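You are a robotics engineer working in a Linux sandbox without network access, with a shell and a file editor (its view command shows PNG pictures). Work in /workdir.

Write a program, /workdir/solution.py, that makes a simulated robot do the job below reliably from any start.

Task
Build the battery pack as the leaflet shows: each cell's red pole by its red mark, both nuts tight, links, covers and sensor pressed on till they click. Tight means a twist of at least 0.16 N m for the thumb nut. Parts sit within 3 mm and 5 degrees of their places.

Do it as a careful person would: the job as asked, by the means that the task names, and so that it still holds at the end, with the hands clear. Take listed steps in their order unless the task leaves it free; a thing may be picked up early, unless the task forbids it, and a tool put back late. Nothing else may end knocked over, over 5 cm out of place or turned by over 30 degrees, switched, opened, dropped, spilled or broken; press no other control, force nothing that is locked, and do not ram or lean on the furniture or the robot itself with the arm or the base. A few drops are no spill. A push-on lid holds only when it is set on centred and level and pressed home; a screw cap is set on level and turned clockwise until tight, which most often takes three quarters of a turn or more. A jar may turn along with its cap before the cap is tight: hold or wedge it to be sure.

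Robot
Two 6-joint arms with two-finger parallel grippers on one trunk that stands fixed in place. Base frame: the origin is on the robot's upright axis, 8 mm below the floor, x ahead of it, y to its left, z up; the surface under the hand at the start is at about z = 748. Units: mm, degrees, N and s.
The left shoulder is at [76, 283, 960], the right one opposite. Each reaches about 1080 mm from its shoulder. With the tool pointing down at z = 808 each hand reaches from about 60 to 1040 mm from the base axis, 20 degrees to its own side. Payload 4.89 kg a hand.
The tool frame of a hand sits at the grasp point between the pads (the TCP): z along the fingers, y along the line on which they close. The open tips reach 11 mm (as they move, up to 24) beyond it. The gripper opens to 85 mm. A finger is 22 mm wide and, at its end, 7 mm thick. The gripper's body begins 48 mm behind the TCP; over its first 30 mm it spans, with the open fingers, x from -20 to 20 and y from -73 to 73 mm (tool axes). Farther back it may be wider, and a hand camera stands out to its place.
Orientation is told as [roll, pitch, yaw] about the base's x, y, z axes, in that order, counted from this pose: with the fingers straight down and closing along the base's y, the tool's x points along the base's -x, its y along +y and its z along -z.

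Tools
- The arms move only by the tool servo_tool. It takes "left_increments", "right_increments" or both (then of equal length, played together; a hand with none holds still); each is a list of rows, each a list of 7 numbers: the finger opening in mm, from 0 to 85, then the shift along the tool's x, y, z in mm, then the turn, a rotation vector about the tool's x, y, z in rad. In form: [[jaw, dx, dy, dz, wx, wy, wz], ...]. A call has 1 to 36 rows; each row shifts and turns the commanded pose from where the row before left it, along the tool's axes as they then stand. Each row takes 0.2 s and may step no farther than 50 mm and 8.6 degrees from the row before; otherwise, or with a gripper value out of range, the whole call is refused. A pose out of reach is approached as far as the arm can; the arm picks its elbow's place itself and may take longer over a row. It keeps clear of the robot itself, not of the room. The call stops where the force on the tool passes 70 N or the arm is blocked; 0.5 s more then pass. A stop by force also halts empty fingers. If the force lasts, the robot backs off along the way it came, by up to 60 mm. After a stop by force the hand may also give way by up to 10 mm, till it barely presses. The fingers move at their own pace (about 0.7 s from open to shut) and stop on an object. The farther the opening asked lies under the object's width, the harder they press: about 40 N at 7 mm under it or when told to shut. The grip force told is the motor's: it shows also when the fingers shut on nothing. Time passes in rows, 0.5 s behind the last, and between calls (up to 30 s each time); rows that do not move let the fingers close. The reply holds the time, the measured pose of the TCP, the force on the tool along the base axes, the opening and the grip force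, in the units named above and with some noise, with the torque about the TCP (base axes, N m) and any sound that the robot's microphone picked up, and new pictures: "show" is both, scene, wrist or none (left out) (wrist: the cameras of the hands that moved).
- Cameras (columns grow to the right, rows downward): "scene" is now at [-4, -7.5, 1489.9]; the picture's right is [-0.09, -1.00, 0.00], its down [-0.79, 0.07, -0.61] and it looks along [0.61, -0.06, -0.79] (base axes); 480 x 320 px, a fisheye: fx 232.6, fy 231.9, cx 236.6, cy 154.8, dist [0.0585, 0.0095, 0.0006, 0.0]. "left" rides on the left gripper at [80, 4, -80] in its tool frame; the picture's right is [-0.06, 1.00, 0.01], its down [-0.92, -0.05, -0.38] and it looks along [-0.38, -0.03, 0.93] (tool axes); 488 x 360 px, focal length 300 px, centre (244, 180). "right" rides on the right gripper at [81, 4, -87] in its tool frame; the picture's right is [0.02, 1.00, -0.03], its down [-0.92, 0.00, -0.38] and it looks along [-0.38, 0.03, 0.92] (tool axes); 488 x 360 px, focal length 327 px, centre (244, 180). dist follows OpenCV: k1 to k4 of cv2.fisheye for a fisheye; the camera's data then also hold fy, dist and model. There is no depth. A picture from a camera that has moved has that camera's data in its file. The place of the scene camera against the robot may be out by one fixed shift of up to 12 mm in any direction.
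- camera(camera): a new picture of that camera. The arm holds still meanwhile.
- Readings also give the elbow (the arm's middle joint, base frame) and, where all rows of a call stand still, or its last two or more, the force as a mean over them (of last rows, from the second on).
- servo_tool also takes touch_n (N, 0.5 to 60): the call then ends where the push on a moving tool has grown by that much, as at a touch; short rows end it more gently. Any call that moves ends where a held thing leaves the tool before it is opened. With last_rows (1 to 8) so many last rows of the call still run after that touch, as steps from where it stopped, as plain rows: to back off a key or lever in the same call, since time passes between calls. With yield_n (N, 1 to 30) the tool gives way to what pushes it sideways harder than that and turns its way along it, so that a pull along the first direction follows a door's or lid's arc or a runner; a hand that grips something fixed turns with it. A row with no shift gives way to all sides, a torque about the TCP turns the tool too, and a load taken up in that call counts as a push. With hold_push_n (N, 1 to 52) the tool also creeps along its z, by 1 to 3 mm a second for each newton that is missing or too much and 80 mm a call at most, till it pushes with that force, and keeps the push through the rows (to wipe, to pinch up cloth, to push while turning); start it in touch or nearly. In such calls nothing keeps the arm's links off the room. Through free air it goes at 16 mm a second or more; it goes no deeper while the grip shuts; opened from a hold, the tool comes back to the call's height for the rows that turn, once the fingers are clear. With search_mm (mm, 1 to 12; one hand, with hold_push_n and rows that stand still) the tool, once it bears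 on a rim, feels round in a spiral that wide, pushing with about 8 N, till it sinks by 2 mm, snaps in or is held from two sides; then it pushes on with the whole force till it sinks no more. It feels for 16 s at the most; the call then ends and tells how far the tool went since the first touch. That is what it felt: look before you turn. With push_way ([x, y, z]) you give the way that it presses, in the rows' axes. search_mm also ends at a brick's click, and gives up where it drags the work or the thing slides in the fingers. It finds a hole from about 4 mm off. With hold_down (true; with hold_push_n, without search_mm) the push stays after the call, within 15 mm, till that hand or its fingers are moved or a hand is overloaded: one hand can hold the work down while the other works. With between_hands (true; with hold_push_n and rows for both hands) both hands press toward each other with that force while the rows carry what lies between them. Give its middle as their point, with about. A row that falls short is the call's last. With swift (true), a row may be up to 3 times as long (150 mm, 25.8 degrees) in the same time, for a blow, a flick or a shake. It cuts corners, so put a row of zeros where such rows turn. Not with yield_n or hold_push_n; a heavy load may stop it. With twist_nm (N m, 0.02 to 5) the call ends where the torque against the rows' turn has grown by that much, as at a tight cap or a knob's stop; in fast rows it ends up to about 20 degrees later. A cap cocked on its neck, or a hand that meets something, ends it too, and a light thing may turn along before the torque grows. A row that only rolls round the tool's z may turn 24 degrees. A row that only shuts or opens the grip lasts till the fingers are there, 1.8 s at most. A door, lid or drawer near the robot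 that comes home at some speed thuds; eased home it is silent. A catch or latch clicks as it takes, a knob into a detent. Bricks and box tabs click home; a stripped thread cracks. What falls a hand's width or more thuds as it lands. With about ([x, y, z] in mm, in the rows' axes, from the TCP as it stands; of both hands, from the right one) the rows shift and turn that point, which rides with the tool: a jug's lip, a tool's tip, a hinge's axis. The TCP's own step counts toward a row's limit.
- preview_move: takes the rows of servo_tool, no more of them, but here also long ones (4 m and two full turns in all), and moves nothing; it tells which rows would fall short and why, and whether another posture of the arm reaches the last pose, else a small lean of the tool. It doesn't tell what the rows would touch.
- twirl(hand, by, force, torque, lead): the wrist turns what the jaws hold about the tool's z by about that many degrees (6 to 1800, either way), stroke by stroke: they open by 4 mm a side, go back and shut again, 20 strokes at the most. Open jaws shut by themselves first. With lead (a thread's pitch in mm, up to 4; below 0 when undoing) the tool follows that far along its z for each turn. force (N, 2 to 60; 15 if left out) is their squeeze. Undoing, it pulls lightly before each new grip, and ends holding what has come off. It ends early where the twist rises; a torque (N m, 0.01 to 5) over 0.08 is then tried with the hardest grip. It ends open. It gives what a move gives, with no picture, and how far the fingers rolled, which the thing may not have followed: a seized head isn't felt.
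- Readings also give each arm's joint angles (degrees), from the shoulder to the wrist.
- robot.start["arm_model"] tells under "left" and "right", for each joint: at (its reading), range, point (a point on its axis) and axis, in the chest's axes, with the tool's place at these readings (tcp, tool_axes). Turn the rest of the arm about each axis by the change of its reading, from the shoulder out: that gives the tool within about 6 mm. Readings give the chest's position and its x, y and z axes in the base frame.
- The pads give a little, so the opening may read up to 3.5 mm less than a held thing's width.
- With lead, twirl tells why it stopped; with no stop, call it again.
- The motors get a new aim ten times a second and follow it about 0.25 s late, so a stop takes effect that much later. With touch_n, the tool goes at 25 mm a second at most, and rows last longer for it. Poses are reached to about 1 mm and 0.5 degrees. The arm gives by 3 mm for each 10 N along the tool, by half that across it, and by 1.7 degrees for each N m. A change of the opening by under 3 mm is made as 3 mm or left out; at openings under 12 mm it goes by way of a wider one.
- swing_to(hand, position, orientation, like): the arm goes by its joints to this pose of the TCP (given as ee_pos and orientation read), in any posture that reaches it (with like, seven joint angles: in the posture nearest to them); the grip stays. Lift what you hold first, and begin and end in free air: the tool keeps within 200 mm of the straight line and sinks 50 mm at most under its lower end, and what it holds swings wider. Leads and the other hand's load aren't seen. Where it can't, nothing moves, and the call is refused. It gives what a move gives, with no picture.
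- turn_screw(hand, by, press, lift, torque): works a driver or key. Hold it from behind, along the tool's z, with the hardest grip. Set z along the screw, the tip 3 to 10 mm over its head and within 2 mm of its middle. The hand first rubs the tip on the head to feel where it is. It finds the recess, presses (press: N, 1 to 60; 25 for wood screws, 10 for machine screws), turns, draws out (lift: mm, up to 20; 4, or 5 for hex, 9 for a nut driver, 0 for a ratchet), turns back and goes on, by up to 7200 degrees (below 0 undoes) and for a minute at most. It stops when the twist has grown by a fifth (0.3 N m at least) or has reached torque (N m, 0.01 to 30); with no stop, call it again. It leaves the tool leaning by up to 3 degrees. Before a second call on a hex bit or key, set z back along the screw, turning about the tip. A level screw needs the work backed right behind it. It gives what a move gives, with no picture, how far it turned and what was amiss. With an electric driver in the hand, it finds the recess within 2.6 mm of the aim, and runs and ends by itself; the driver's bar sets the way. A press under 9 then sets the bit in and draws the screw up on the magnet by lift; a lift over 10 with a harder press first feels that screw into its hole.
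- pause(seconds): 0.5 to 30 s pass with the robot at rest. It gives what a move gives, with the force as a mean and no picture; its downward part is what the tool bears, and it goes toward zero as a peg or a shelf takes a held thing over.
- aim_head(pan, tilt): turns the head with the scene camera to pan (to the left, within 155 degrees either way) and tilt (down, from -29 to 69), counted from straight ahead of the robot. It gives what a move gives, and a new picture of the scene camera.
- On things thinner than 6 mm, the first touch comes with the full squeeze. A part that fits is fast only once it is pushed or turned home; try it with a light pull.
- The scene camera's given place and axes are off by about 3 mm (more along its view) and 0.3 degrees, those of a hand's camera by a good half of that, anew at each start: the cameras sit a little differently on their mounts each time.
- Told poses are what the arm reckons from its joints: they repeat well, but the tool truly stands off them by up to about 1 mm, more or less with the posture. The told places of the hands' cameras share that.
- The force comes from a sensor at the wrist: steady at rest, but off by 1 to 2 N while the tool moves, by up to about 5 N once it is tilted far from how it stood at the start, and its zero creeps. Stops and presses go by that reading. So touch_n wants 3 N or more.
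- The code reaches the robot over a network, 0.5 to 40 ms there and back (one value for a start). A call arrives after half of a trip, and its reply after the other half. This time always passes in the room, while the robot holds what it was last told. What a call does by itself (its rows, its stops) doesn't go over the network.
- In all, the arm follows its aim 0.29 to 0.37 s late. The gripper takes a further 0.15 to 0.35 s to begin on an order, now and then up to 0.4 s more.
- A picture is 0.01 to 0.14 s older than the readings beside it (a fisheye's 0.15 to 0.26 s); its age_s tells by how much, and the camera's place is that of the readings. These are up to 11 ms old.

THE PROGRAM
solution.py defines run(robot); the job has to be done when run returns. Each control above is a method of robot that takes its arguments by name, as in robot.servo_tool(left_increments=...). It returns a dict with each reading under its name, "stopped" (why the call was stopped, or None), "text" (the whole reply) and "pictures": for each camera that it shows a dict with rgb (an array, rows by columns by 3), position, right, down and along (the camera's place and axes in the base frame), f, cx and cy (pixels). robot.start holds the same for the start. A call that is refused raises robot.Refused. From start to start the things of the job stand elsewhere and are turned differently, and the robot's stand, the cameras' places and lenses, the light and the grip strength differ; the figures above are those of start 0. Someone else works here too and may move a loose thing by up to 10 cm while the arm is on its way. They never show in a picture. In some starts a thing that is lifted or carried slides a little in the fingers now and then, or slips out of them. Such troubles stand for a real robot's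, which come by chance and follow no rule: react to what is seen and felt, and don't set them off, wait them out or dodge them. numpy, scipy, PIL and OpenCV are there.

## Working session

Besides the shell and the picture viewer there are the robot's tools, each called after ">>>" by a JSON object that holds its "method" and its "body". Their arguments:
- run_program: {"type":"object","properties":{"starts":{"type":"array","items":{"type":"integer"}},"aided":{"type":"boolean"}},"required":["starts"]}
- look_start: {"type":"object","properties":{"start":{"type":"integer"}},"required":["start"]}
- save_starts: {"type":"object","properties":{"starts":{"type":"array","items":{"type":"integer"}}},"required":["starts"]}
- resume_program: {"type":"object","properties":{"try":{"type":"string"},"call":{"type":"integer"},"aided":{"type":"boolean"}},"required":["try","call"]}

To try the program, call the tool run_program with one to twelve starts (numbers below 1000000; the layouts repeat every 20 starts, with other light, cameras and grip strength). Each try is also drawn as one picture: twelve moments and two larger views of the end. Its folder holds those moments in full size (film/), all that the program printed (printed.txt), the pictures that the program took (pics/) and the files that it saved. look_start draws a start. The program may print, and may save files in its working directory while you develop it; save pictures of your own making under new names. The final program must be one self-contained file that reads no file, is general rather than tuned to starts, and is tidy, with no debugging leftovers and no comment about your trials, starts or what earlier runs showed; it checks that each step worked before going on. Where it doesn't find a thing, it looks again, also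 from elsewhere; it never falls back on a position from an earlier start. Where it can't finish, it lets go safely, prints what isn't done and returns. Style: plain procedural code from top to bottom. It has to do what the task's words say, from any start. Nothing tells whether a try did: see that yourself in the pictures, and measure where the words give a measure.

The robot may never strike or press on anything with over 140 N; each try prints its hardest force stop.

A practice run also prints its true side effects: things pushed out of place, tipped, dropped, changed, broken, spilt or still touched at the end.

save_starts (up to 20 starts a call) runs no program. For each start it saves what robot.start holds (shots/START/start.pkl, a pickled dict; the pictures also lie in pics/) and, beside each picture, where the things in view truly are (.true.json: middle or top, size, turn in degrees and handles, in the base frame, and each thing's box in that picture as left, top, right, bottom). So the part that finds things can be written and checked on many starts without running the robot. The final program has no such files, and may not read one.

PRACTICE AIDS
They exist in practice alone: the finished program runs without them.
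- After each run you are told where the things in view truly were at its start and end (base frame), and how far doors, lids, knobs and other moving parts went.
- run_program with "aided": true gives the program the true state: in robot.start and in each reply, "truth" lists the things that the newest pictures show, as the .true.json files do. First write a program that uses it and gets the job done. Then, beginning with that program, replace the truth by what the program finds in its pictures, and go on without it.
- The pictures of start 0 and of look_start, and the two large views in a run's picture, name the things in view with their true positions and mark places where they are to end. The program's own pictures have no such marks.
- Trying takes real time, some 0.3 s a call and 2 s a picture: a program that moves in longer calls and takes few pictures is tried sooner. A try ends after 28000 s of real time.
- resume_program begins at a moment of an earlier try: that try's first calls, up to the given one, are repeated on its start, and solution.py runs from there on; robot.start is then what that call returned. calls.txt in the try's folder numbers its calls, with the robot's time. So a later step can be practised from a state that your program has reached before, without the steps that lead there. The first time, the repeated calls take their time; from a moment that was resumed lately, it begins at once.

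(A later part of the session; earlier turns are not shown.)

```bash
cd /workdir && cat src/30_shapes.py src/40_fit.py
```

```text
# ---------------------------------------------------------------- what the parts look like

HUES = {"red": (1, 13, 0.30), "orange": (20, 10, 0.45), "yellow": (49, 10, 0.42),
        "tan": (46, 22, 0.22), "green": (125, 32, 0.20), "blue": (206, 14, 0.38)}
CHANNELS = {"red": (0.8, -0.55, -0.25), "orange": (0.6, -0.1, -0.7), "yellow": (0.3, 0.25, -0.85),
            "tan": (0.7, 0.2, -0.7), "green": (-0.75, 0.55, -0.2), "blue": (-0.8, 0.0, 0.55),
            "dark": (-0.58, -0.58, -0.58), "black": (-0.58, -0.58, -0.58),
            "light": (0.58, 0.58, 0.58), "any": (0.0, 0.0, 0.0)}
PITCH, ROW, STUD = 31.4, 15.7, 79.45
FLOOR, RIB, WALL, DECK, LID = 4.6, 9.7, 44.6, 78.2, 84.3
BAYS = PITCH * np.array([-1.5, -0.5, 0.5, 1.5])
ROUND = ("nut", "sensor", "red cover", "black cover")
LAID_IN = ("barrier", "cell", "frame")


def ramp(values, middle, width):
    return np.clip((values - middle) / width + 0.5, 0, 1)


def colour_map(view, colour):
    """How well each pixel fits a colour, from zero to one."""
    if colour not in view:
        hue, strength, value = cv2.split(cv2.cvtColor(cv2.GaussianBlur(balanced(view), (0, 0), 0.6), cv2.COLOR_RGB2HSV))
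        if colour == "dark":
            view[colour] = ramp(value, 0.66, -0.4) * ramp(strength * value, 0.22, -0.1)
        elif colour == "grey":
            blueness = balanced(view)[..., 2] - balanced(view)[..., 0]
            view[colour] = ramp(value - 4 * blueness, 0.6, -0.3) * ramp(strength * value, 0.24, -0.1)
        elif colour == "light":
            view[colour] = ramp(value, 0.9, 0.8) * ramp(strength, 0.2, -0.15)
        elif colour == "table":
            tint = cv2.GaussianBlur(balanced(view), (0, 0), 1.0) / TABLE_TINT.astype(np.float32)
            view[colour] = ramp(np.ptp(tint, axis=2) / (value + 0.01), 0.085, -0.04) * ramp(value, 0.6, 0.2)
            view[colour] *= ramp(cv2.morphologyEx(value, cv2.MORPH_TOPHAT, np.ones((15, 15))), 0.2, -0.1)
        elif colour in ("black", "hole"):
            width = 61 if colour == "black" else 19
            view[colour] = ramp(value / (cv2.morphologyEx(value, cv2.MORPH_CLOSE, np.ones((width, width))) + 0.001), 0.65, -0.4)
            view[colour] *= ramp(strength, 0.35, -0.15) if colour == "black" else 1
        elif colour == "metal":
            shine = cv2.morphologyEx(np.log(value + 0.05), cv2.MORPH_GRADIENT, np.ones((7, 7)))
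            view[colour] = ramp(shine, 0.45, 0.4) * ramp(strength, 0.35, -0.15)
        elif colour == "bright line":
            view[colour] = ramp(cv2.morphologyEx(value, cv2.MORPH_TOPHAT, np.ones((9, 9))), 0.15, 0.3)
        else:
            middle, spread, least = HUES[colour]
            off = np.abs((hue - middle + 180) % 360 - 180)
            view[colour] = ramp(off, spread + 1, -8) * ramp(strength, least, 0.12) * ramp(value, 0.2, 0.1)
    return view[colour]


def rectangle(x0, x1, y0, y1, z):
    (x0, x1), (y0, y1) = sorted((x0, x1)), sorted((y0, y1))
    return np.array([[x0, y0, z], [x1, y0, z], [x1, y1, z], [x0, y1, z]], float)


def circle(x, y, z, radius, count=20):
    angles = np.arange(count) * 2 * np.pi / count
    return np.c_[x + radius * np.cos(angles), y + radius * np.sin(angles), np.full(count, float(z))]


def cylinder(radius, bottom, top):
    return np.vstack([circle(0, 0, bottom, radius), circle(0, 0, top, radius)])


def lattice(xs, ys, zs):
    return np.stack(np.meshgrid(xs, ys, zs), -1).reshape(-1, 3).astype(float)


def surroundings(low, high):
    """Points 5 mm outside a box."""
    return np.delete(lattice(*np.linspace(np.subtract(low, 5), np.add(high, 5), 3).T), 13, 0)


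def case_shape():
    marks = [(rectangle(side * 61.4, side * 90.8, -33.3, 33.3, DECK), "any") for side in (-1, 1)]
    reds, plain = [], []
    for x, side in zip(BAYS, (1, -1, 1, -1)):
        marks += [(rectangle(x - 10, x + 10, side * 27.4, side * 33.3, WALL), "red"),
                  (rectangle(x - 10, x + 10, side * 6.7, side * 24.6, FLOOR), "red")]
        for points, sign in ((reds, side), (plain, -side)):
            points += [lattice([x - 6, x, x + 6], sign * 30.3, WALL), lattice([x - 5, x + 5], sign * 14, FLOOR)]
    towers = lattice([-86, -68, 68, 86], [-28, -12, 12, 28], DECK)
    label = lattice([70, 76, 82], -33.3, [58, 70])
    return {"colour": "grey", "marks": marks, "solid": None, "rests": [np.eye(4)],
            "blocks": [((61.4, -33.3, 0), (90.8, 33.3, DECK)), ((-90.8, -33.3, 0), (-61.4, 33.3, DECK)),
                       ((-62, 27.4, 0), (62, 33.3, WALL)), ((-62, -33.3, 0), (62, -27.4, WALL)),
                       ((77, -2.5, DECK), (82, 2.5, 91)), ((-82, -2.5, DECK), (-77, 2.5, 91))],
            "spots": [(np.vstack(reds), UP, "red", 0.6), (np.vstack(plain), UP, "red", -0.4),
                      (np.vstack([towers, lattice([-85, -40, 0, 40, 85], [-28, 0, 28], 5)]), None, "grey", 0.4),
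                      (label, (0, -1, 0), "red", 0.08), (label, (0, -1, 0), "grey", -0.08)]}


def cell_shape():
    green = lattice([-10, 10], [-22, 0, 22], [6, 25, 45])
    return {"colour": "green", "solid": np.vstack([corners((-13, -25.2, 0), (13, 25.2, 72)), corners((-11.9, -26.3, 0), (11.9, 26.3, 72))]),
            "rests": [np.eye(4), spin(y=90), spin(y=-90), spin(x=90), spin(x=-90), spin(x=180)],
            "key": ("red", (0, ROW, 73.4), 6),
            "marks": [(rectangle(-10.75, 10.75, 7.8, 23.55, 73.4), "dark"),
                      (rectangle(-10.75, 10.75, -23.55, -7.8, 73.4), "dark")],
            "blocks": [((-13.1, -26.4, 0), (13.1, 26.4, 73.4)),
                       ((-3, 12.7, 73.4), (3, 18.7, 90)), ((-3, -18.7, 73.4), (3, -12.7, 90))],
            "spots": [(green, None, "green", 0.6), (surroundings((-13, -26, 0), (13, 26, 72)), None, "green", -0.4),
                      (lattice([-7, 7], [11, 20], 73.4), UP, "red", 0.3),
                      (lattice([-7, 7], [-11, -20], 73.4), UP, "dark", 0.2),
                      (lattice([-7, 7], [-4, 4], 73.4), UP, "light", 0.15)]}


def barrier_shape():
    shape = small_shape("tan", corners((-1.6, -29.5, 0), (1.6, 29.5, 63)))
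    rim = np.vstack([lattice(0, [-34, 34], [10, 31, 53]), lattice(0, [-20, 0, 20], [-4.5, 67.5])])
    return dict(shape, marks=[(rectangle(-1.6, 1.6, -29.5, 29.5, 63), "light")], rests=[np.eye(4), spin(y=90), spin(x=90)],
                spots=[(lattice(0, [-25, -9, 9, 25], [5, 22, 41, 58]), None, "tan", 1.0), (rim, None, "tan", -0.7)])


def racked_barrier_shape():
    return dict(barrier_shape(), key=("bright line", (0, 0, 63), 4), feet=(4,), spots=[
        (lattice(0, [-26, -13, 0, 13, 26], [30, 45, 59]), None, "tan", 0.6),
        (np.vstack([lattice(0, [-35, 35], [40, 62]), lattice(0, [-15, 15], 72)]), None, "tan", -0.3),
        (lattice(0, np.linspace(-27, 27, 7), 63), UP, "bright line", 0.5),
        (lattice([-7, 7], [-20, 0, 20], 63), UP, "bright line", -0.3),
        (lattice([-16, 16], [-30, 0, 30], 12), UP, "dark", 0.5)])


def frame_shape():
    holes = [(x, ROW, 3.55) for x in BAYS] + [(x, -ROW, 3.55) for x in BAYS[1:3]]
    holes += [(0, ROW, 2.5), (STUD, 0, 3.3), (-STUD, 0, 3.3)]
    discs = [(BAYS[0], -ROW, 10.67), (BAYS[3], -ROW, 10.67)]
    marks = [(circle(x, y, 6, radius, 14), "dark") for x, y, radius in holes + discs]
    marks += [(rectangle(side * 65.05, side * 87.2, -26.15, -14.95, 6), "dark") for side in (-1, 1)]
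    printed = np.vstack([circle(BAYS[3], -ROW, 6, 7, 6), lattice([69, 76, 83], -20.5, 6)])
    return {"colour": "red", "solid": None, "rests": [np.eye(4), spin(x=60), spin(x=-60)], "key": ("red", (BAYS[3], -ROW, 6), 7),
            "marks": marks + [(rectangle(-90.8, 90.8, -27.5, 27.5, 6), "light")],
            "blocks": [((-90.8, -27.5, 0), (90.8, 27.5, 6))],
            "spots": [(printed, UP, "red", 0.4), (printed * (-1, 1, 1), UP, "dark", 0.35),
                      (np.vstack([lattice([-85, -62, -31, 31, 62, 85], [8, 23], 6), lattice([-28, 0, 28], [-22, -5], 6)]),
                       UP, "light", 0.45)]}


def small_shape(colour, solid, holes=(), pin=False):
    low, high = solid.min(0), solid.max(0)
    middle, half = (low + high) / 2, (high - low) / 2
    inside = middle + half * lattice([-0.65, 0, 0.65], [-0.55, 0.55], [-0.7, 0.7])
    shape = {"colour": colour, "solid": solid, "rests": [np.eye(4), spin(x=90), spin(x=180)], "blocks": [(low, high)],
             "marks": [(circle(x, 0, 0, 3.85, 12)[::-1], "dark") for x in holes],
             "spots": [(inside, None, colour, 1.0), (surroundings(low, high), None, colour, -0.9)]}
    if holes:
        dots = np.vstack([circle(x, 0, 0, 1.3, 4) for x in holes])
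        shape["spots"] += [(dots, -UP, "hole", 0.3), (dots + high[2] * UP, UP, "hole", -0.3)]
    if pin:
        dots = lattice([-1, 1], [-1, 1], [3, 5])
        shape["spots"] += [(-dots, None, "metal", 0.3), (dots + (high[2] + 1) * UP, None, "metal", -0.2)]
    return shape


def nut_shape():
    shape = small_shape("blue", np.vstack([cylinder(11.8, 4, 14.6), circle(0, 0, 0, 6)]))
    return dict(shape, marks=[(circle(0, 0, 14.6, 3.1, 12), "dark")], rests=shape["rests"][:2])


def holder_shape():
    shape = small_shape("black", corners((-13.8, -13.8, 0), (13.8, 13.8, 11.4)))
    shape["spots"] += [(circle(0, 0, 6, 12.5), None, "black", 0.5), (circle(0, 0, 6, 40, 40), None, "dark", -2.0)]
    return dict(shape, marks=[(circle(0, 0, 11.4, 2.85), "dark")], rests=[np.eye(4)])


COVER = np.vstack([cylinder(7.75, 0, 16.7), circle(0, 0, 19.7, 5.8)])
LINK = np.vstack([rectangle(-22.5, 22.5, -6.2, 6.2, 0), rectangle(-22.4, 22.4, -6.85, 6.85, 16), rectangle(-21.6, 21.6, -6, 6, 16.7)])
SENSOR = np.vstack([cylinder(5.7, 0, 22.3), circle(0, 0, 23.3, 5.1)])
SHAPES = {"case": case_shape(), "cell": cell_shape(), "barrier": barrier_shape(), "racked barrier": racked_barrier_shape(),
          "frame": frame_shape(), "nut": nut_shape(), "holder": holder_shape(),
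          "link": dict(small_shape("orange", LINK, holes=(-ROW, ROW)), rests=[np.eye(4), spin(x=90), spin(x=180), spin(y=90)]),
          "sensor": dict(small_shape("yellow", SENSOR, pin=True), feet=(0, 12)),
          "red cover": small_shape("red", COVER, holes=(0,)),
          "black cover": small_shape("black", COVER, holes=(0,))}


def middle_of(kind):
    blocks = np.array(SHAPES[kind]["blocks"][:2 if kind == "case" else 1], float)
    return blocks.mean((0, 1)) * STATE["scale"]


def centre_of(part):
    return apply(part["pose"], middle_of(part["kind"]))


def corners_of(kind):
    return np.vstack([corners(*block) for block in SHAPES[kind]["blocks"]]) * STATE["scale"]


# ---------------------------------------------------------------- measuring parts in pictures

BLUR_DOUBT = 0.3


def likeness(kind, poses, views):
    """How well the colours in the views agree with a part at each of these poses."""
    total = np.zeros(len(poses))
    for points, facing, colour, weight in SHAPES[kind]["spots"]:
        world = np.einsum("hij,pj->hpi", poses[:, :3, :3], points * STATE["scale"]) + poses[:, None, :3, 3]
        found, seen = 0.0, 0.0
        for view in views:
            pixels = project(view, world)
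            shown = sample(open_sight(view), pixels)
            if facing is not None:
                toward = unit(camera_pose(view)[:3, 3] - world[:, 0])
                shown = shown * ramp(np.sum(toward * (poses[:, :3, :3] @ facing), 1), 0.15, 0.1)[:, None]
            found = found + shown * sample(colour_map(view, colour), pixels)
            seen = seen + shown
        total += weight * np.mean(found / np.maximum(seen, max(1, len(views) / 4)), 1)
    return total


def best_pose(kind, poses, views, play_room, rounds=7):
    """Improves the likeliest of the poses by trying ever smaller shifts and turns about the part's middle."""
    dice = np.random.default_rng(0)
    scores = likeness(kind, poses, views)
    for size in np.geomspace(1, 0.12, rounds):
        keep = np.argsort(-scores)[:max(4, int(16 * size))]
        tried = np.repeat(poses[keep], 240 // len(keep), 0)
        change = dice.normal(size=(len(tried), 6)) * play_room * size
        middle = tried[:, :3, :3] @ middle_of(kind) + tried[:, :3, 3]
        tried[:, :3, :3] = Rotation.from_rotvec(change[:, 3:], degrees=True).as_matrix() @ tried[:, :3, :3]
        tried[:, :3, 3] = middle + change[:, :3] - tried[:, :3, :3] @ middle_of(kind)
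        poses, scores = np.concatenate([poses[keep], tried]), np.r_[scores[keep], likeness(kind, tried, views)]
    return poses[np.argmax(scores)], float(scores.max())


def colour_share(colour, views, grid):
    """For each point of a level grid, the share of the views that show this colour there, and their number."""
    found, seen = 0.0, 0.0
    for view in views:
        image, shown = from_above(view, colour_map(view, colour), grid)
        found, seen = found + image * shown, seen + shown
    return found / np.maximum(seen, 2), seen


def colour_peaks(colour, views, grids, blur, least, count):
    """The places on a stack of level grids where most views show this colour."""
    width = blur / (grids[0][1, 0, 0] - grids[0][0, 0, 0])
    shares = [colour_share(colour, views, grid)[0] for grid in grids]
    share = np.array([cv2.GaussianBlur(layer, (0, 0), width) - cv2.GaussianBlur(layer, (0, 0), 3 * width) for layer in shares])
    peaks = (share == ndimage.maximum_filter(share, int(3 * width) + 2)) & (share > least)
    return np.array(grids)[peaks][np.argsort(-share[peaks])][:count]


def behind(eye, points, pose, blocks):
    """Which points are hidden from the eye by one of the blocks."""
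    eye, points = apply(inverse(pose), eye), apply(inverse(pose), points)
    rays = unit(eye - points) + 1e-9
    hidden = np.zeros(len(points), bool)
    for low, high in blocks:
        first, second = (low - points) / rays, (high - points) / rays
        hidden |= np.maximum(first, second).min(1) > np.maximum(np.minimum(first, second).max(1), 2.5)
    return hidden


def outline_points(kind, pose, view, others):
    """Points along the edges of a part that the view should show, with their outward ways and colours."""
    shape, scale = SHAPES[kind], STATE["scale"]
    loops = [(polygon * scale, colour, True) for polygon, colour in shape["marks"]]
    if shape["solid"] is not None:
        pixels = project(view, apply(pose, shape["solid"] * scale)).astype(np.float32)
        rim = cv2.convexHull(pixels, clockwise=True, returnPoints=False)[:, 0]
        loops.append((shape["solid"][rim] * scale, shape["colour"], False))
    rows = [np.zeros((0, 9))]
    for loop, colour, printed in loops:
        pixels = project(view, apply(pose, loop))
        if cv2.contourArea(pixels.astype(np.float32), True) > -8:
            continue
        for start, end, step in zip(loop, np.roll(loop, -1, 0), np.roll(pixels, -1, 0) - pixels):
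            count = int(np.clip(1.15 * np.linalg.norm(step) ** 0.5, 1, 16))
            shares = (np.arange(count)[:, None] + 1) / (count + 1)
            rows.append(np.c_[start + shares * (end - start),
                              np.tile([*unit([-step[1], step[0]]), *CHANNELS[colour], printed], (count, 1))])
    rows = np.vstack(rows)
    eye, world = camera_pose(view)[:3, 3], apply(pose, rows[:, :3])
    half, tip = view["opening"] / 2, tip_reach(view["opening"])
    fingers = np.array([((-13, half - 0.5, -60), (13, half + 16, tip + 2)), ((-13, -half - 16, -60), (13, 0.5 - half, tip + 2))])
    hidden = behind(eye, world, view["tool"], fingers)
    hidden |= behind(eye, world, pose, np.array(shape["blocks"]) * scale) & (rows[:, 8] > 0)
    for other in others:
        hidden |= behind(eye, world, other["pose"], np.array(SHAPES[other["kind"]]["blocks"]) * scale + [[-1], [1]])
    return rows[~hidden, :3], rows[~hidden, 3:5], rows[~hidden, 5:8]


def nearest_edges(view, pixels, outward, channels, reach):
    """Searches across each expected edge for the real one; gives its place and whether there is one."""
    steps = np.arange(-reach - 1.5, reach + 1.6, 0.5)
    across = pixels[:, None] + steps[None, :, None] * outward[:, None]
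    along = (outward[:, ::-1] * (1, -1))[:, None]
    profile = sum(sample(balanced(view), across + offset * along) for offset in (-1, 0, 1)) / 3
    slope = -2 * ndimage.gaussian_filter1d(profile, 1.4, axis=1, order=1, mode="nearest")
    strength = np.where(channels.any(1)[:, None], np.sum(slope * channels[:, None], 2), np.linalg.norm(slope, axis=2))
    before, middle, after = strength[:, :-2], strength[:, 1:-1], strength[:, 2:]
    peaks = middle * (middle >= before) * (middle > after)
    best = np.arange(len(pixels)), np.argmax(peaks * np.exp(-0.5 * (steps[1:-1] / reach) ** 2), 1)
    curve = np.minimum(before[best] - 2 * middle[best] + after[best], -1e-6)
    offset = steps[1:-1][best[1]] + 0.25 * (before[best] - after[best]) / curve
    return pixels + offset[:, None] * outward, peaks[best] > 0.02


def fit_edges(kind, pose, views, doubt, others=(), axes=None, reaches=(7, 4, 2.5), scale_doubt=0.0, mount_doubt=0.0):
    """Moves a part's outline onto the edges in the views.

    doubt tells how far the pose may be out along and about the axes (by default the base's, at the part's middle).
    The parts' common scale and the seat of the camera on its hand can be found at the same time.
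    Gives the pose and the share of the outline that lies on an edge.
    """
    axes = shift(*apply(pose, middle_of(kind))) if axes is None else axes
    side, scale = STATE[views[0]["hand"]], STATE["scale"]
    mount = side["mount_error"]
    doubts = np.r_[doubt, mount_doubt * np.array([1, 1, 1, 0.1, 0.1, 0.1]), scale_doubt, BLUR_DOUBT]
    free = np.flatnonzero(doubts)

    def take(change):
        side["mount_error"], STATE["scale"] = mount @ stepped(change[6:12]), scale + change[12]
        return axes @ stepped(change) @ inverse(axes) @ pose

    def misses(change, edges):
        moved = take(change)
        return np.concatenate([np.sum((project(view, apply(moved, points * STATE["scale"])) - found) * outward, 1)
                               for view, points, outward, found in edges] + [[]]) + change[13]

    change = np.zeros(14)
    for reach in reaches:
        moved, edges, expected = take(change), [], 0
        for view in views:
            points, outward, channels = outline_points(kind, moved, view, others)
            pixels = project(view, apply(moved, points))
            inside = np.all((pixels > reach + 3) & (pixels < np.array(view["rgb"].shape[1::-1]) - reach - 4), 1)
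            if inside.any():
                found, good = nearest_edges(view, pixels[inside], outward[inside], channels[inside], reach)
                edges.append((view, points[inside][good] / STATE["scale"], outward[inside][good], found[good]))
                expected += inside.sum()
        for _ in range(4):
            miss = misses(change, edges)
            slopes = np.array([misses(change + 0.01 * doubts * (np.arange(14) == index), edges) - miss for index in free]) * 100
            weighted = slopes / (1 + (miss / (0.25 * reach)) ** 2)
            step = np.linalg.solve(weighted @ slopes.T + np.eye(len(free)), weighted @ miss + change[free] / doubts[free])
            change[free] -= step * doubts[free]
    on_edge = np.sum(np.exp(-misses(change, edges) ** 2)) / max(expected, 12)
    return take(change), float(on_edge)
```

```bash
cd /workdir && cat src/50_find.py src/55_room.py src/60_travel.py src/65_survey.py
```

```text
# ---------------------------------------------------------------- finding the parts

WORK_AREA = (250, -850), (1200, 850)
KIT = {"cell": 4, "barrier": 3, "frame": 1, "link": 3, "nut": 2, "holder": 1, "sensor": 1,
       "red cover": 1, "black cover": 1}


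def on_table(kind, turn):
    """The pose of a part that rests on the table, turned this way."""
    return shift(z=STATE["table"] - apply(turn, corners_of(kind))[:, 2].min()) @ turn


def turned_copies(poses, key, point, step):
    """The poses turned about the upright in steps, with a point of the part over a point of the table."""
    turned = [spin(z=yaw) @ pose for pose in poses for yaw in range(0, 360, step)]
    return np.array([shift(*(point - apply(pose, key))[:2]) @ pose for pose in turned])


def find_case(views):
    """Finds the case, and by it the height of the table and the size of the parts."""
    grid = level_grid(*WORK_AREA, 5, STATE["table"] + 30)
    found = []
    for point in colour_peaks("grey", views, [grid], 25, 0.15, 8):
        poses = turned_copies([shift(z=STATE["table"])], np.zeros(3), point, 10)
        poses = np.concatenate([poses @ shift(x=offset) for offset in range(-70, 71, 10)])
        found.append(best_pose("case", poses, views, (9, 9, 10, 0, 0, 5), 10))
    if not found:
        return None
    pose, score = max(found, key=lambda item: item[1])
    both = np.array([pose @ shift(x=bays * PITCH) @ spin(z=yaw) for bays in (-2, 0, 2) for yaw in (0, 180)])
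    pose = both[np.argmax(likeness("case", both, views))]
    pose, on_edge = fit_edges("case", pose, views, (5, 5, 8, 0, 0, 3), reaches=(4, 3, 2), scale_doubt=0.03)
    return pose, on_edge


def candidates(kind, views, low, high, fallen):
    """Everything in this stretch of the table that looks like such a part, the likeliest first.

    A fallen part is also looked for on its other sides, leaning, and on top of other things.
    """
    model = "racked barrier" if kind == "barrier" and not fallen else kind
    shape, size = SHAPES[model], np.median(np.ptp(corners_of(kind), axis=0))
    poses = [on_table(kind, rest) for rest in shape["rests"]]
    colour, key, blur = shape["colour"], middle_of(kind), min(size / 3, 12)
    if "key" in shape and (kind == "frame" or not fallen):
        colour, key, blur = shape["key"]
        key, poses = np.multiply(key, STATE["scale"]), poses if fallen else poses[:1]
    level = np.mean([apply(pose, key)[2] for pose in poses[:3]])
    grids = [level_grid(low, high, 2, level + height) for height in (range(0, 100, 12) if fallen else shape.get("feet", [0]))]
    play_room, rounds = ((5, 5, 5, 10, 10, 10), 10) if fallen else ((5, 5, 1, 0, 0, 10), 7)
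    if kind == "frame":
        poses = poses + [raised(poses[0], 10) @ spin(x=lean) for lean in (-20, 0, 20)]
        play_room, rounds = (8, 8, 8, 6, 6, 6), 16
    found = []
    for point in colour_peaks(colour, views, grids, blur, 0.04, 16 if model == kind else 40):
        tried = raised(turned_copies(poses, key, point, 10), point[2] - level)
        if likeness(model, tried, views).max() > 0.15:
            pose, score = best_pose(model, tried, views, play_room, rounds)
            found.append({"kind": kind, "pose": pose, "score": score, "sure": kind in LAID_IN and not fallen})
    distinct = []
    for part in sorted(found, key=lambda part: -part["score"]):
        if all(np.linalg.norm(centre_of(part) - centre_of(other)) > 0.55 * size for other in distinct):
            distinct.append(part)
    return distinct


def mere_print(part):
    """Whether what looks like a part lies within a known part or a tall thing."""
    middle = centre_of(part)
    inside = [distance_to_blocks(known, middle) < (4 if known.get("fitted") else 8 if known["kind"] == "frame" else 3)
              for known in STATE["parts"]]
    if part["kind"] in LAID_IN:
        return any(inside)
    in_case = distance_to(STATE["case"], middle + 12 * UP) < 3
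    return any(inside) or in_case or STATE["tall"].query_ball_point(middle, 42, return_length=True) > 8


def new_parts(kind, views, low, high, fallen=False):
    """Candidates that are not some known part, ranked by colours and edges together."""
    found = [part for part in candidates(kind, views, low, high, fallen) if not mere_print(part)][:KIT[kind] + 3]
    for part in found:
        lean = 3 if kind == "frame" or fallen else 0
        part["pose"], on_edge = fit_edges(kind, part["pose"], views, (2, 2, 2, lean, lean, 5), STATE["parts"], reaches=(3, 2))
        part["score"] += on_edge
    return sorted(found, key=lambda part: -part["score"])


def how_it_lies(kind, middle, views, others):
    """Tries a part on each of its sides and each way round near a place, level at first and then leaning.

    Gives the best pose, the share of its outline that lies on edges, and its lead over the best other way up.
    """
    found, slack = [], 9 if kind in LAID_IN else 3
    for lean in (0, 15):
        for rest in SHAPES[kind]["rests"]:
            poses = turned_copies([on_table(kind, rest)], middle_of(kind), middle, 15)
            poses = np.concatenate([poses, raised(poses, max(0, middle[2] - apply(poses[0], middle_of(kind))[2]))])
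            pose = best_pose(kind, poses, views, (slack, slack, slack if lean else 1, lean, lean, 10), 14 if lean else 7)[0]
            axes = moved_to(resting_frame({"kind": kind, "pose": pose})[0], apply(pose, middle_of(kind)))
            for yaw in range(0, 360, 90 if kind not in ROUND else 360 if abs(rest[2, 2]) > 0.5 else 45):
                turned = axes @ spin(z=yaw) @ inverse(axes) @ pose
                if np.ptp(likeness(kind, np.array([pose, turned]), views)) < (0.7 if kind in ROUND or yaw == 180 else 0.2):
                    fitted, on_edge = fit_edges(kind, turned, views, (3, 3, 3, lean, lean, 20), others, reaches=(6 + slack / 2, 5, 3, 2))
                    likelier = 0.1 * rest[2, 2] - 0.05 * rest[2, 2] ** 2 - 0.008 * lean
                    found.append((on_edge + likeness(kind, fitted[None], views)[0] + likelier, on_edge, fitted))
        score, on_edge, pose = max(found, key=lambda item: item[0])
        if on_edge > 0.65:
            break
    agreements = np.array([item[2][:3, 2] @ pose[:3, 2] for item in found])
    rivals = (np.abs(agreements) if kind == "barrier" else agreements) < 0.7
    return pose, on_edge, score - np.max([item[0] for item in found], where=rivals, initial=0)


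def where_expected(part, views):
    """Fits a part near its known pose, a small correction being likelier than a large one."""
    axes = moved_to(resting_frame(part)[0], centre_of(part))
    sway = (3, 3) if axes[2, 2] < 0.99 or part["kind"] == "frame" and not part.get("fitted") else (0, 3 * (part["kind"] == "barrier"))
    near, far = (fit_edges(part["kind"], part["pose"], views, (2, 2, 2, *sway, 3), all_but(part), axes, reaches=reaches)
                 for reaches in ((3, 2), (9, 5, 3, 2)))
    return far if far[1] > near[1] + 0.02 else near


def all_but(*parts):
    return [known for known in STATE["parts"] if not any(known is part for part in parts)]


# ---------------------------------------------------------------- what is in the way


def edge_agreement(views, greys, grid):
    """How well the edges in the views coincide when they are laid onto a level grid."""
    total, power, seen = 0j, 0.0, 0.0
    for view, grey in zip(views, greys):
        image, shown = from_above(view, grey, grid)
        shown = cv2.erode(shown.astype(np.float32), np.ones((7, 7)))
        image = cv2.GaussianBlur(image, (0, 0), 0.8)
        slope = (cv2.Sobel(image, -1, 1, 0) + 1j * cv2.Sobel(image, -1, 0, 1)) / 8
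        slope *= shown / (np.abs(slope) + 0.03)
        total, power, seen = total + slope, power + np.abs(slope) ** 2, seen + shown
    common = cv2.blur(np.abs(total) ** 2 - power, (7, 7))
    return common / cv2.blur((seen + 1) * (power + 0.015 * seen) + 0.1, (7, 7))


def tall_things(views):
    """Points above the table at which the views agree better than anywhere else along their rays."""
    grids = [level_grid(*WORK_AREA, 3, STATE["table"] + height) for height in range(0, 330, 7)]
    greys = [cv2.GaussianBlur(np.log(balanced(view).min(2) + 0.15), (0, 0), 0.7) for view in views]
    agreement = np.array([edge_agreement(views, greys, grid) for grid in grids], np.float32)
    likely = agreement > 0.3
    points, scores = np.concatenate([grid[where] for grid, where in zip(grids, likely)]), agreement[likely]
    wins, bare, seen = 0.0, 0.0, 0.0
    for view, grey in zip(views, greys):
        size = view["rgb"].shape[1::-1]
        best = np.max([cv2.warpPerspective(layer, level_homography(view, grid), size)
                       for layer, grid in zip(agreement, grids)], 0)
        pixels = project(view, points)[:, ::-1].T
        shown = ndimage.map_coordinates(open_sight(view), pixels, order=0)
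        wins, seen = wins + shown * (scores > ndimage.map_coordinates(best, pixels, order=1) - 0.03), seen + shown
        plain = (colour_map(view, "table") > 0.5) & (cv2.morphologyEx(grey, cv2.MORPH_GRADIENT, np.ones((5, 5))) < 0.1)
        bare = bare + shown * ndimage.map_coordinates(plain, pixels, order=0)
    points = points[(wins > 0.6 * seen) & (wins > 3) & (bare < 0.15 * seen) & (points[:, 2] > STATE["table"] + 30)]
    return points[cKDTree(points).query_ball_point(points, 20, return_length=True) > 40]


def low_things(views):
    """Points on whatever covers a patch of the table."""
    grid = level_grid(*WORK_AREA, 2.5, STATE["table"] + 3)
    share, seen = colour_share("table", views, grid)
    return grid[ndimage.binary_opening((share < 0.25) & (seen > 1), np.ones((2, 2)))] + 5 * UP


def distance_to(part, points):
    """How far the points are from the box round a part."""
    box, local = corners_of(part["kind"]), apply(inverse(part["pose"]), points)
    return np.linalg.norm(local - np.clip(local, box.min(0), box.max(0)), axis=-1)


def chart_room(tall, low):
    """Keeps what else stands on the table, apart from the parts."""
    for part in STATE["parts"]:
        tall, low = tall[distance_to(part, tall) > 35], low[distance_to(part, low) > 6]
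    columns = [tall[tall[:, 2] - drop > STATE["table"] + 25] - drop * UP for drop in range(0, 320, 12)]
    STATE["tall"] = cKDTree(np.unique(np.round(np.vstack(columns) / 12), axis=0) * 12)
    STATE["low"] = cKDTree(low)


def hand_balls(hand, opening):
    """Balls that cover the hand, as rows of x, y, z in the tool's frame and radius; the pads' ends come first."""
    half, tip = opening / 2, tip_reach(opening)
    balls = [(x, side * (half + 3.5), tip - 3.5, 3.5) for side in (-1, 1) for x in (-8, -3, 3, 8)]
    for side in (-1, 1):
        balls += [(x, side * (half + 6.3), tip - back, 6.3) for x in (-5, 5) for back in (13, 21, 30, 39)]
        balls += [(0, side * (half + 15), tip - back, 17) for back in (58, 76)]
    balls += [(0, y, z, 25) for y in (-50, -25, 0, 25, 50) for z in (-72, -98)]
    balls += [(0, 0, z, 48) for z in (-130, -165, -200)] + [(-43, 0, -101, 29), (52, 0, -115, 25)]
    return np.array(balls + [(*(STATE[hand]["mount"][:3, 3] + (3, 0, -15)), 32)])


def arm_balls(hand, pose):
    elbow, wrist, knuckle, head = posture(hand, pose)["joints"]
    middles = np.vstack([np.linspace(elbow, wrist, 7), np.linspace(wrist, knuckle, 3)[1:], np.linspace(knuckle, head, 3)[1:]])
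    return np.c_[middles, np.full(len(middles), 62.0)]


def part_balls(kind):
    """Balls that fill the box round a part."""
    low, high = corners_of(kind).min(0), corners_of(kind).max(0)
    radius = min(np.min(high - low) / 2, 7)
    middles = lattice(*[np.linspace(a + radius, b - radius, int((b - a - 2 * radius) / 12 + 1.99)) for a, b in zip(low, high)])
    return np.c_[middles, np.full(len(middles), radius)]


def free_distance(points, without=()):
    """How far each point is from everything on the table."""
    distances = [STATE["tall"].query(points, distance_upper_bound=150)[0] - 12,
                 STATE["low"].query(points, distance_upper_bound=120)[0]]
    distances += [distance_to_blocks(part, points) for part in all_but(*without)]
    return np.min(distances, 0)


def distance_to_blocks(part, points):
    local = apply(inverse(part["pose"]), points)
    return np.min([np.linalg.norm(local - np.clip(local, low, high), axis=-1)
                   for low, high in np.array(SHAPES[part["kind"]]["blocks"]) * STATE["scale"]], 0)


def parked(hand):
    """Where a hand waits while the other one works."""
    base = STATE[hand]["arm"]["base"]
    return shift(base[0] + 320, 0.75 * base[1] + 0.4 * STATE["middle"], STATE["table"] + 420) @ DOWNWARD


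def clearance(hand, poses, opening, without=()):
    """For each tool pose, how far hand, arm and load stay from things, table, the sides and the other arm."""
    balls, load = hand_balls(hand, opening), STATE[hand]["load"]
    if load and not any(load is part for part in without):
        carried = part_balls(load["kind"])
        balls = np.vstack([balls, np.c_[apply(STATE[hand]["hold"], carried[:, :3]), carried[:, 3]]])
        without = [load, *without]
    balls = np.array([np.vstack([np.c_[apply(pose, balls[:, :3]), balls[:, 3]], arm_balls(hand, pose)]) for pose in poses])
    middles = balls[..., :3]
    above = middles[..., 2] - STATE["table"]
    above[:, :8] = 4 * above[:, :8] - 3
    other = HANDS[hand == "left"]
    rival = np.vstack([arm_balls(other, parked(other))[:, :3], apply(parked(other), [(0, 0, -20), (30, 0, -110)])])
    distances = [free_distance(middles, without), above, STATE["side_room"] - np.abs(middles[..., 1] - STATE["middle"]),
                 cKDTree(rival).query(middles)[0] - 100]
    return np.min(np.min(distances, 0) - balls[..., 3], 1)


# ---------------------------------------------------------------- moving about and looking

IMPOSSIBLE = 1000.0


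def strain(hand, poses, opening, without=(), wanted=15.0):
    """What speaks against each pose: a joint near its limit, or too little room."""
    slack = np.array([posture(hand, pose)["slack"] for pose in poses])
    costs = np.maximum(0, 25 - slack) + IMPOSSIBLE * (slack < 2)
    if np.any(slack >= 2):
        room = clearance(hand, np.array(poses)[slack >= 2], opening, without)
        costs[slack >= 2] += 60 * np.maximum(0, 1 - room / wanted) ** 2 + IMPOSSIBLE * (room < wanted / 3 - 2.5)
    return costs


def within_reach(hand, pose):
    """The pose, shifted toward or away from the shoulder as far as the arm needs."""
    if posture(hand, pose)["slack"] >= 2:
        return pose
    outward, roll = unit((pose[:3, 3] - STATE[hand]["arm"]["base"])[:2]), posture(hand, pose)["roll"]
    for step in sorted(range(-300, 301, 10), key=abs):
        moved = with_roll(hand, shift(*outward * step) @ pose, roll)
        if posture(hand, moved)["slack"] >= 2:
            return moved
    return pose


def route(hand, start, goal, level, pace):
    """Up to a level, across, and down."""
    first, last = (within_reach(hand, raised(pose, max(0, level - pose[2, 3]))) for pose in (start, goal))
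    path = [start]
    for one, other in ((start, first), (first, last), (last, goal)):
        for pose in sweep(hand, one, other, pace):
            path += straight(path[-1], within_reach(hand, pose), pace + 1)
        path.append(path[-1])
    return path[1:] + straight(path[-1], goal, pace)


def travel(hand, goal, show=None):
    """Brings a hand to a pose by the lowest way that is free."""
    side = STATE[hand]
    start, opening = side["aim"], max(side["opening"], side["jaw"])
    options = []
    for level in [0, *np.arange(max(start[2, 3], goal[2, 3]), STATE["table"] + 460, 30)]:
        path = np.array([start] + route(hand, start, goal, level, 20))
        room = clearance(hand, path, opening)
        ends = [room[end] - 2 + 0.1 * np.linalg.norm(path[:, :3, 3] - path[end, :3, 3], axis=1) for end in (0, -1)]
        options.append((np.max(np.minimum(np.minimum(*ends), 18) - room), level))
        if options[-1][0] <= 0:
            break
    path = route(hand, start, goal, min(options)[1], 25 if side["load"] else 40)
    for _ in range(2):
        reply = play({hand: path + [goal]}, show=show)
        trim_aim(hand)
        if reply["stopped"] or apart(side["pose"], goal)[0] > 25:
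            break
        if apart(side["pose"], goal)[0] < 4:
            return
        path = straight(side["aim"], goal, 10)
    raise Trouble(reply["stopped"] or f"the {hand} hand did not get where it was sent")


def eye_poses(hand, eye, target):
    """The tool poses that put the hand's camera at a place, looking at a point, and what speaks against each."""
    way = unit(np.subtract(target, eye))
    camera = shift(*eye) @ spin(*unit(np.cross(-UP, way)) * angle_between(-UP, way)) @ DOWNWARD
    poses = [camera @ spin(z=roll) @ spin(x=-4) @ inverse(STATE[hand]["mount"]) for roll in range(0, 360, 15)]
    now = posture(hand, STATE[hand]["aim"])["roll"]
    effort = [0.5 * angle_between(pose[:3, 2], -UP) + 0.05 * abs(posture(hand, pose)["roll"] - now) for pose in poses]
    return poses, strain(hand, poses, 85, wanted=30) + effort


def look_from(hand, eyes, target):
    """Takes a picture of a point from the first of the places that the camera can get to, if there is one."""
    for eye in eyes:
        poses, costs = eye_poses(hand, eye, target)
        if costs.min() < IMPOSSIBLE:
            STATE[hand]["jaw"] = 85
            travel(hand, poses[np.argmin(costs)], show="wrist")
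            return [STATE[hand]["view"]]
    return []


def sight_blocked(eye, target):
    """How badly tall things and parts stand between an eye and a point."""
    tall = STATE["tall"].query(np.linspace(eye, target, 14)[:-3])[0].min() < 25
    return 2 * tall + any(behind(eye, target[None], part["pose"], np.array(SHAPES[part["kind"]]["blocks"]) * STATE["scale"])[0]
                          for part in STATE["parts"] if distance_to_blocks(part, target) > 2)


def look_round(hand, target, distance, ways):
    """Pictures of a point from several ways, each given as a heading and an angle from the upright."""
    views = []
    for azimuth, slant in ways:
        eyes = [target + apply(spin(z=azimuth + aside) @ spin(y=slant * steeper), UP) * distance * farther
                for steeper in (1, 0.7, 0.3) for farther in (1, 1.25, 1.6) for aside in (0, 25, -25, 55, -55)]
        views += look_from(hand, (eye for badly in (0, 1) for eye in eyes if sight_blocked(eye, target) == badly), target)
    return views


def park(hand):
    """Takes a hand up and out of the other's way."""
    STATE[hand]["jaw"] = 85
    travel(hand, parked(hand))


def take_turn(hand):
    """Parks the hand that worked last when the other one is to work."""
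    if STATE["working"] not in (hand, None):
        park(STATE["working"])
    STATE["working"] = hand


# ---------------------------------------------------------------- getting to know the workplace

STATIONS = [((330, 250, 750), (680, 0)), ((300, 70, 720), (620, 420)), ((420, 160, 770), (800, 250)),
            ((440, 300, 690), (520, 480)), ((500, 45, 730), (450, 250)), ((560, 220, 680), (800, 450)),
            ((620, 110, 650), (850, 50)), ((660, 270, 590), (560, 330)), ((730, 50, 560), (700, 420)),
            ((790, 180, 490), (850, 220))]


def begin(robot):
    nothing = cKDTree(np.zeros((0, 3)))
    STATE.update(robot=robot, table=745.0, scale=1.0, middle=0.0, side_room=530.0,
                 parts=[], tall=nothing, low=nothing, working=None, clicked=False, failed=[])
    for hand in HANDS:
        STATE[hand] = {"arm": arm_dimensions(robot.start, hand), "jaw": 85, "mount_error": np.eye(4), "load": None}
    note(robot.start)
    for hand in HANDS:
        side = STATE[hand]
        side["aim"], side["mount"] = side["pose"], inverse(side["pose"]) @ side["view"]["told"]
    play({hand: straight(STATE[hand]["aim"], raised(STATE[hand]["aim"], STATE["table"] + 420 - STATE[hand]["aim"][2, 3]))
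          for hand in HANDS})
    for hand in HANDS:
        park(hand)


def survey(offset=0):
    """Pictures of the whole table from high up, each from another place."""
    views = []
    for hand, sign in zip(HANDS, (1, -1)):
        take_turn(hand)
        for eye, target in STATIONS:
            views += look_from(hand, [np.multiply(eye, (1, sign, 1)) + (-offset - back, 0, STATE["table"]) for back in (0, 40, 80)],
                               (target[0], sign * target[1] + STATE["middle"], STATE["table"] + 100))
        STATE[hand]["table_colour"] = table_colour([view for view in views if view["hand"] == hand])
    return views


def fit_camera_seat(hand, views, doubt, reaches):
    """Finds how the camera truly sits on its hand from pictures of the case."""
    case = STATE["case"]
    case["pose"], on_edge = fit_edges("case", case["pose"], [view for view in views if view["hand"] == hand], doubt,
                                      STATE["parts"][1:], reaches=reaches, scale_doubt=0.01, mount_doubt=2.0)
    STATE["table"] = case["pose"][2, 3]
    return on_edge


def take_stock():
    """Finds the case, the parts and whatever else stands on the table."""
    views = survey()
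    pose, on_edge = find_case(views)
    STATE["case"] = {"kind": "case", "pose": pose, "fitted": True}
    STATE.update(parts=[STATE["case"]], middle=pose[1, 3], side_room=680.0)
    for hand in HANDS:
        fit_camera_seat(hand, views, (2, 2, 2, 0, 0, 1), (3, 2))
    tall, low = tall_things(views), low_things(views)
    for kind, count in KIT.items():
        STATE["parts"] += new_parts(kind, views, *WORK_AREA)[:count]
        chart_room(tall, low)
    STATE["bench"] = cv2.convexHull(np.array([centre_of(part)[:2] for part in STATE["parts"]], np.float32))


def calibrate(hand):
    take_turn(hand)
    middle, yaw = apply(STATE["case"]["pose"], (0, 0, 50)), heading(STATE["case"]["pose"][:, 0])
    ways = [(yaw + turn, slant) for turn, slant in ((-90, 25), (-90, 50), (0, 25), (90, 25), (90, 50), (180, 25))]
    views = look_round(hand, middle, 220, sorted(ways, key=lambda way: way[0] % 360))
    fit_camera_seat(hand, views, (3, 3, 3, 0, 0, 1), (7, 4, 2.5, 2))
```

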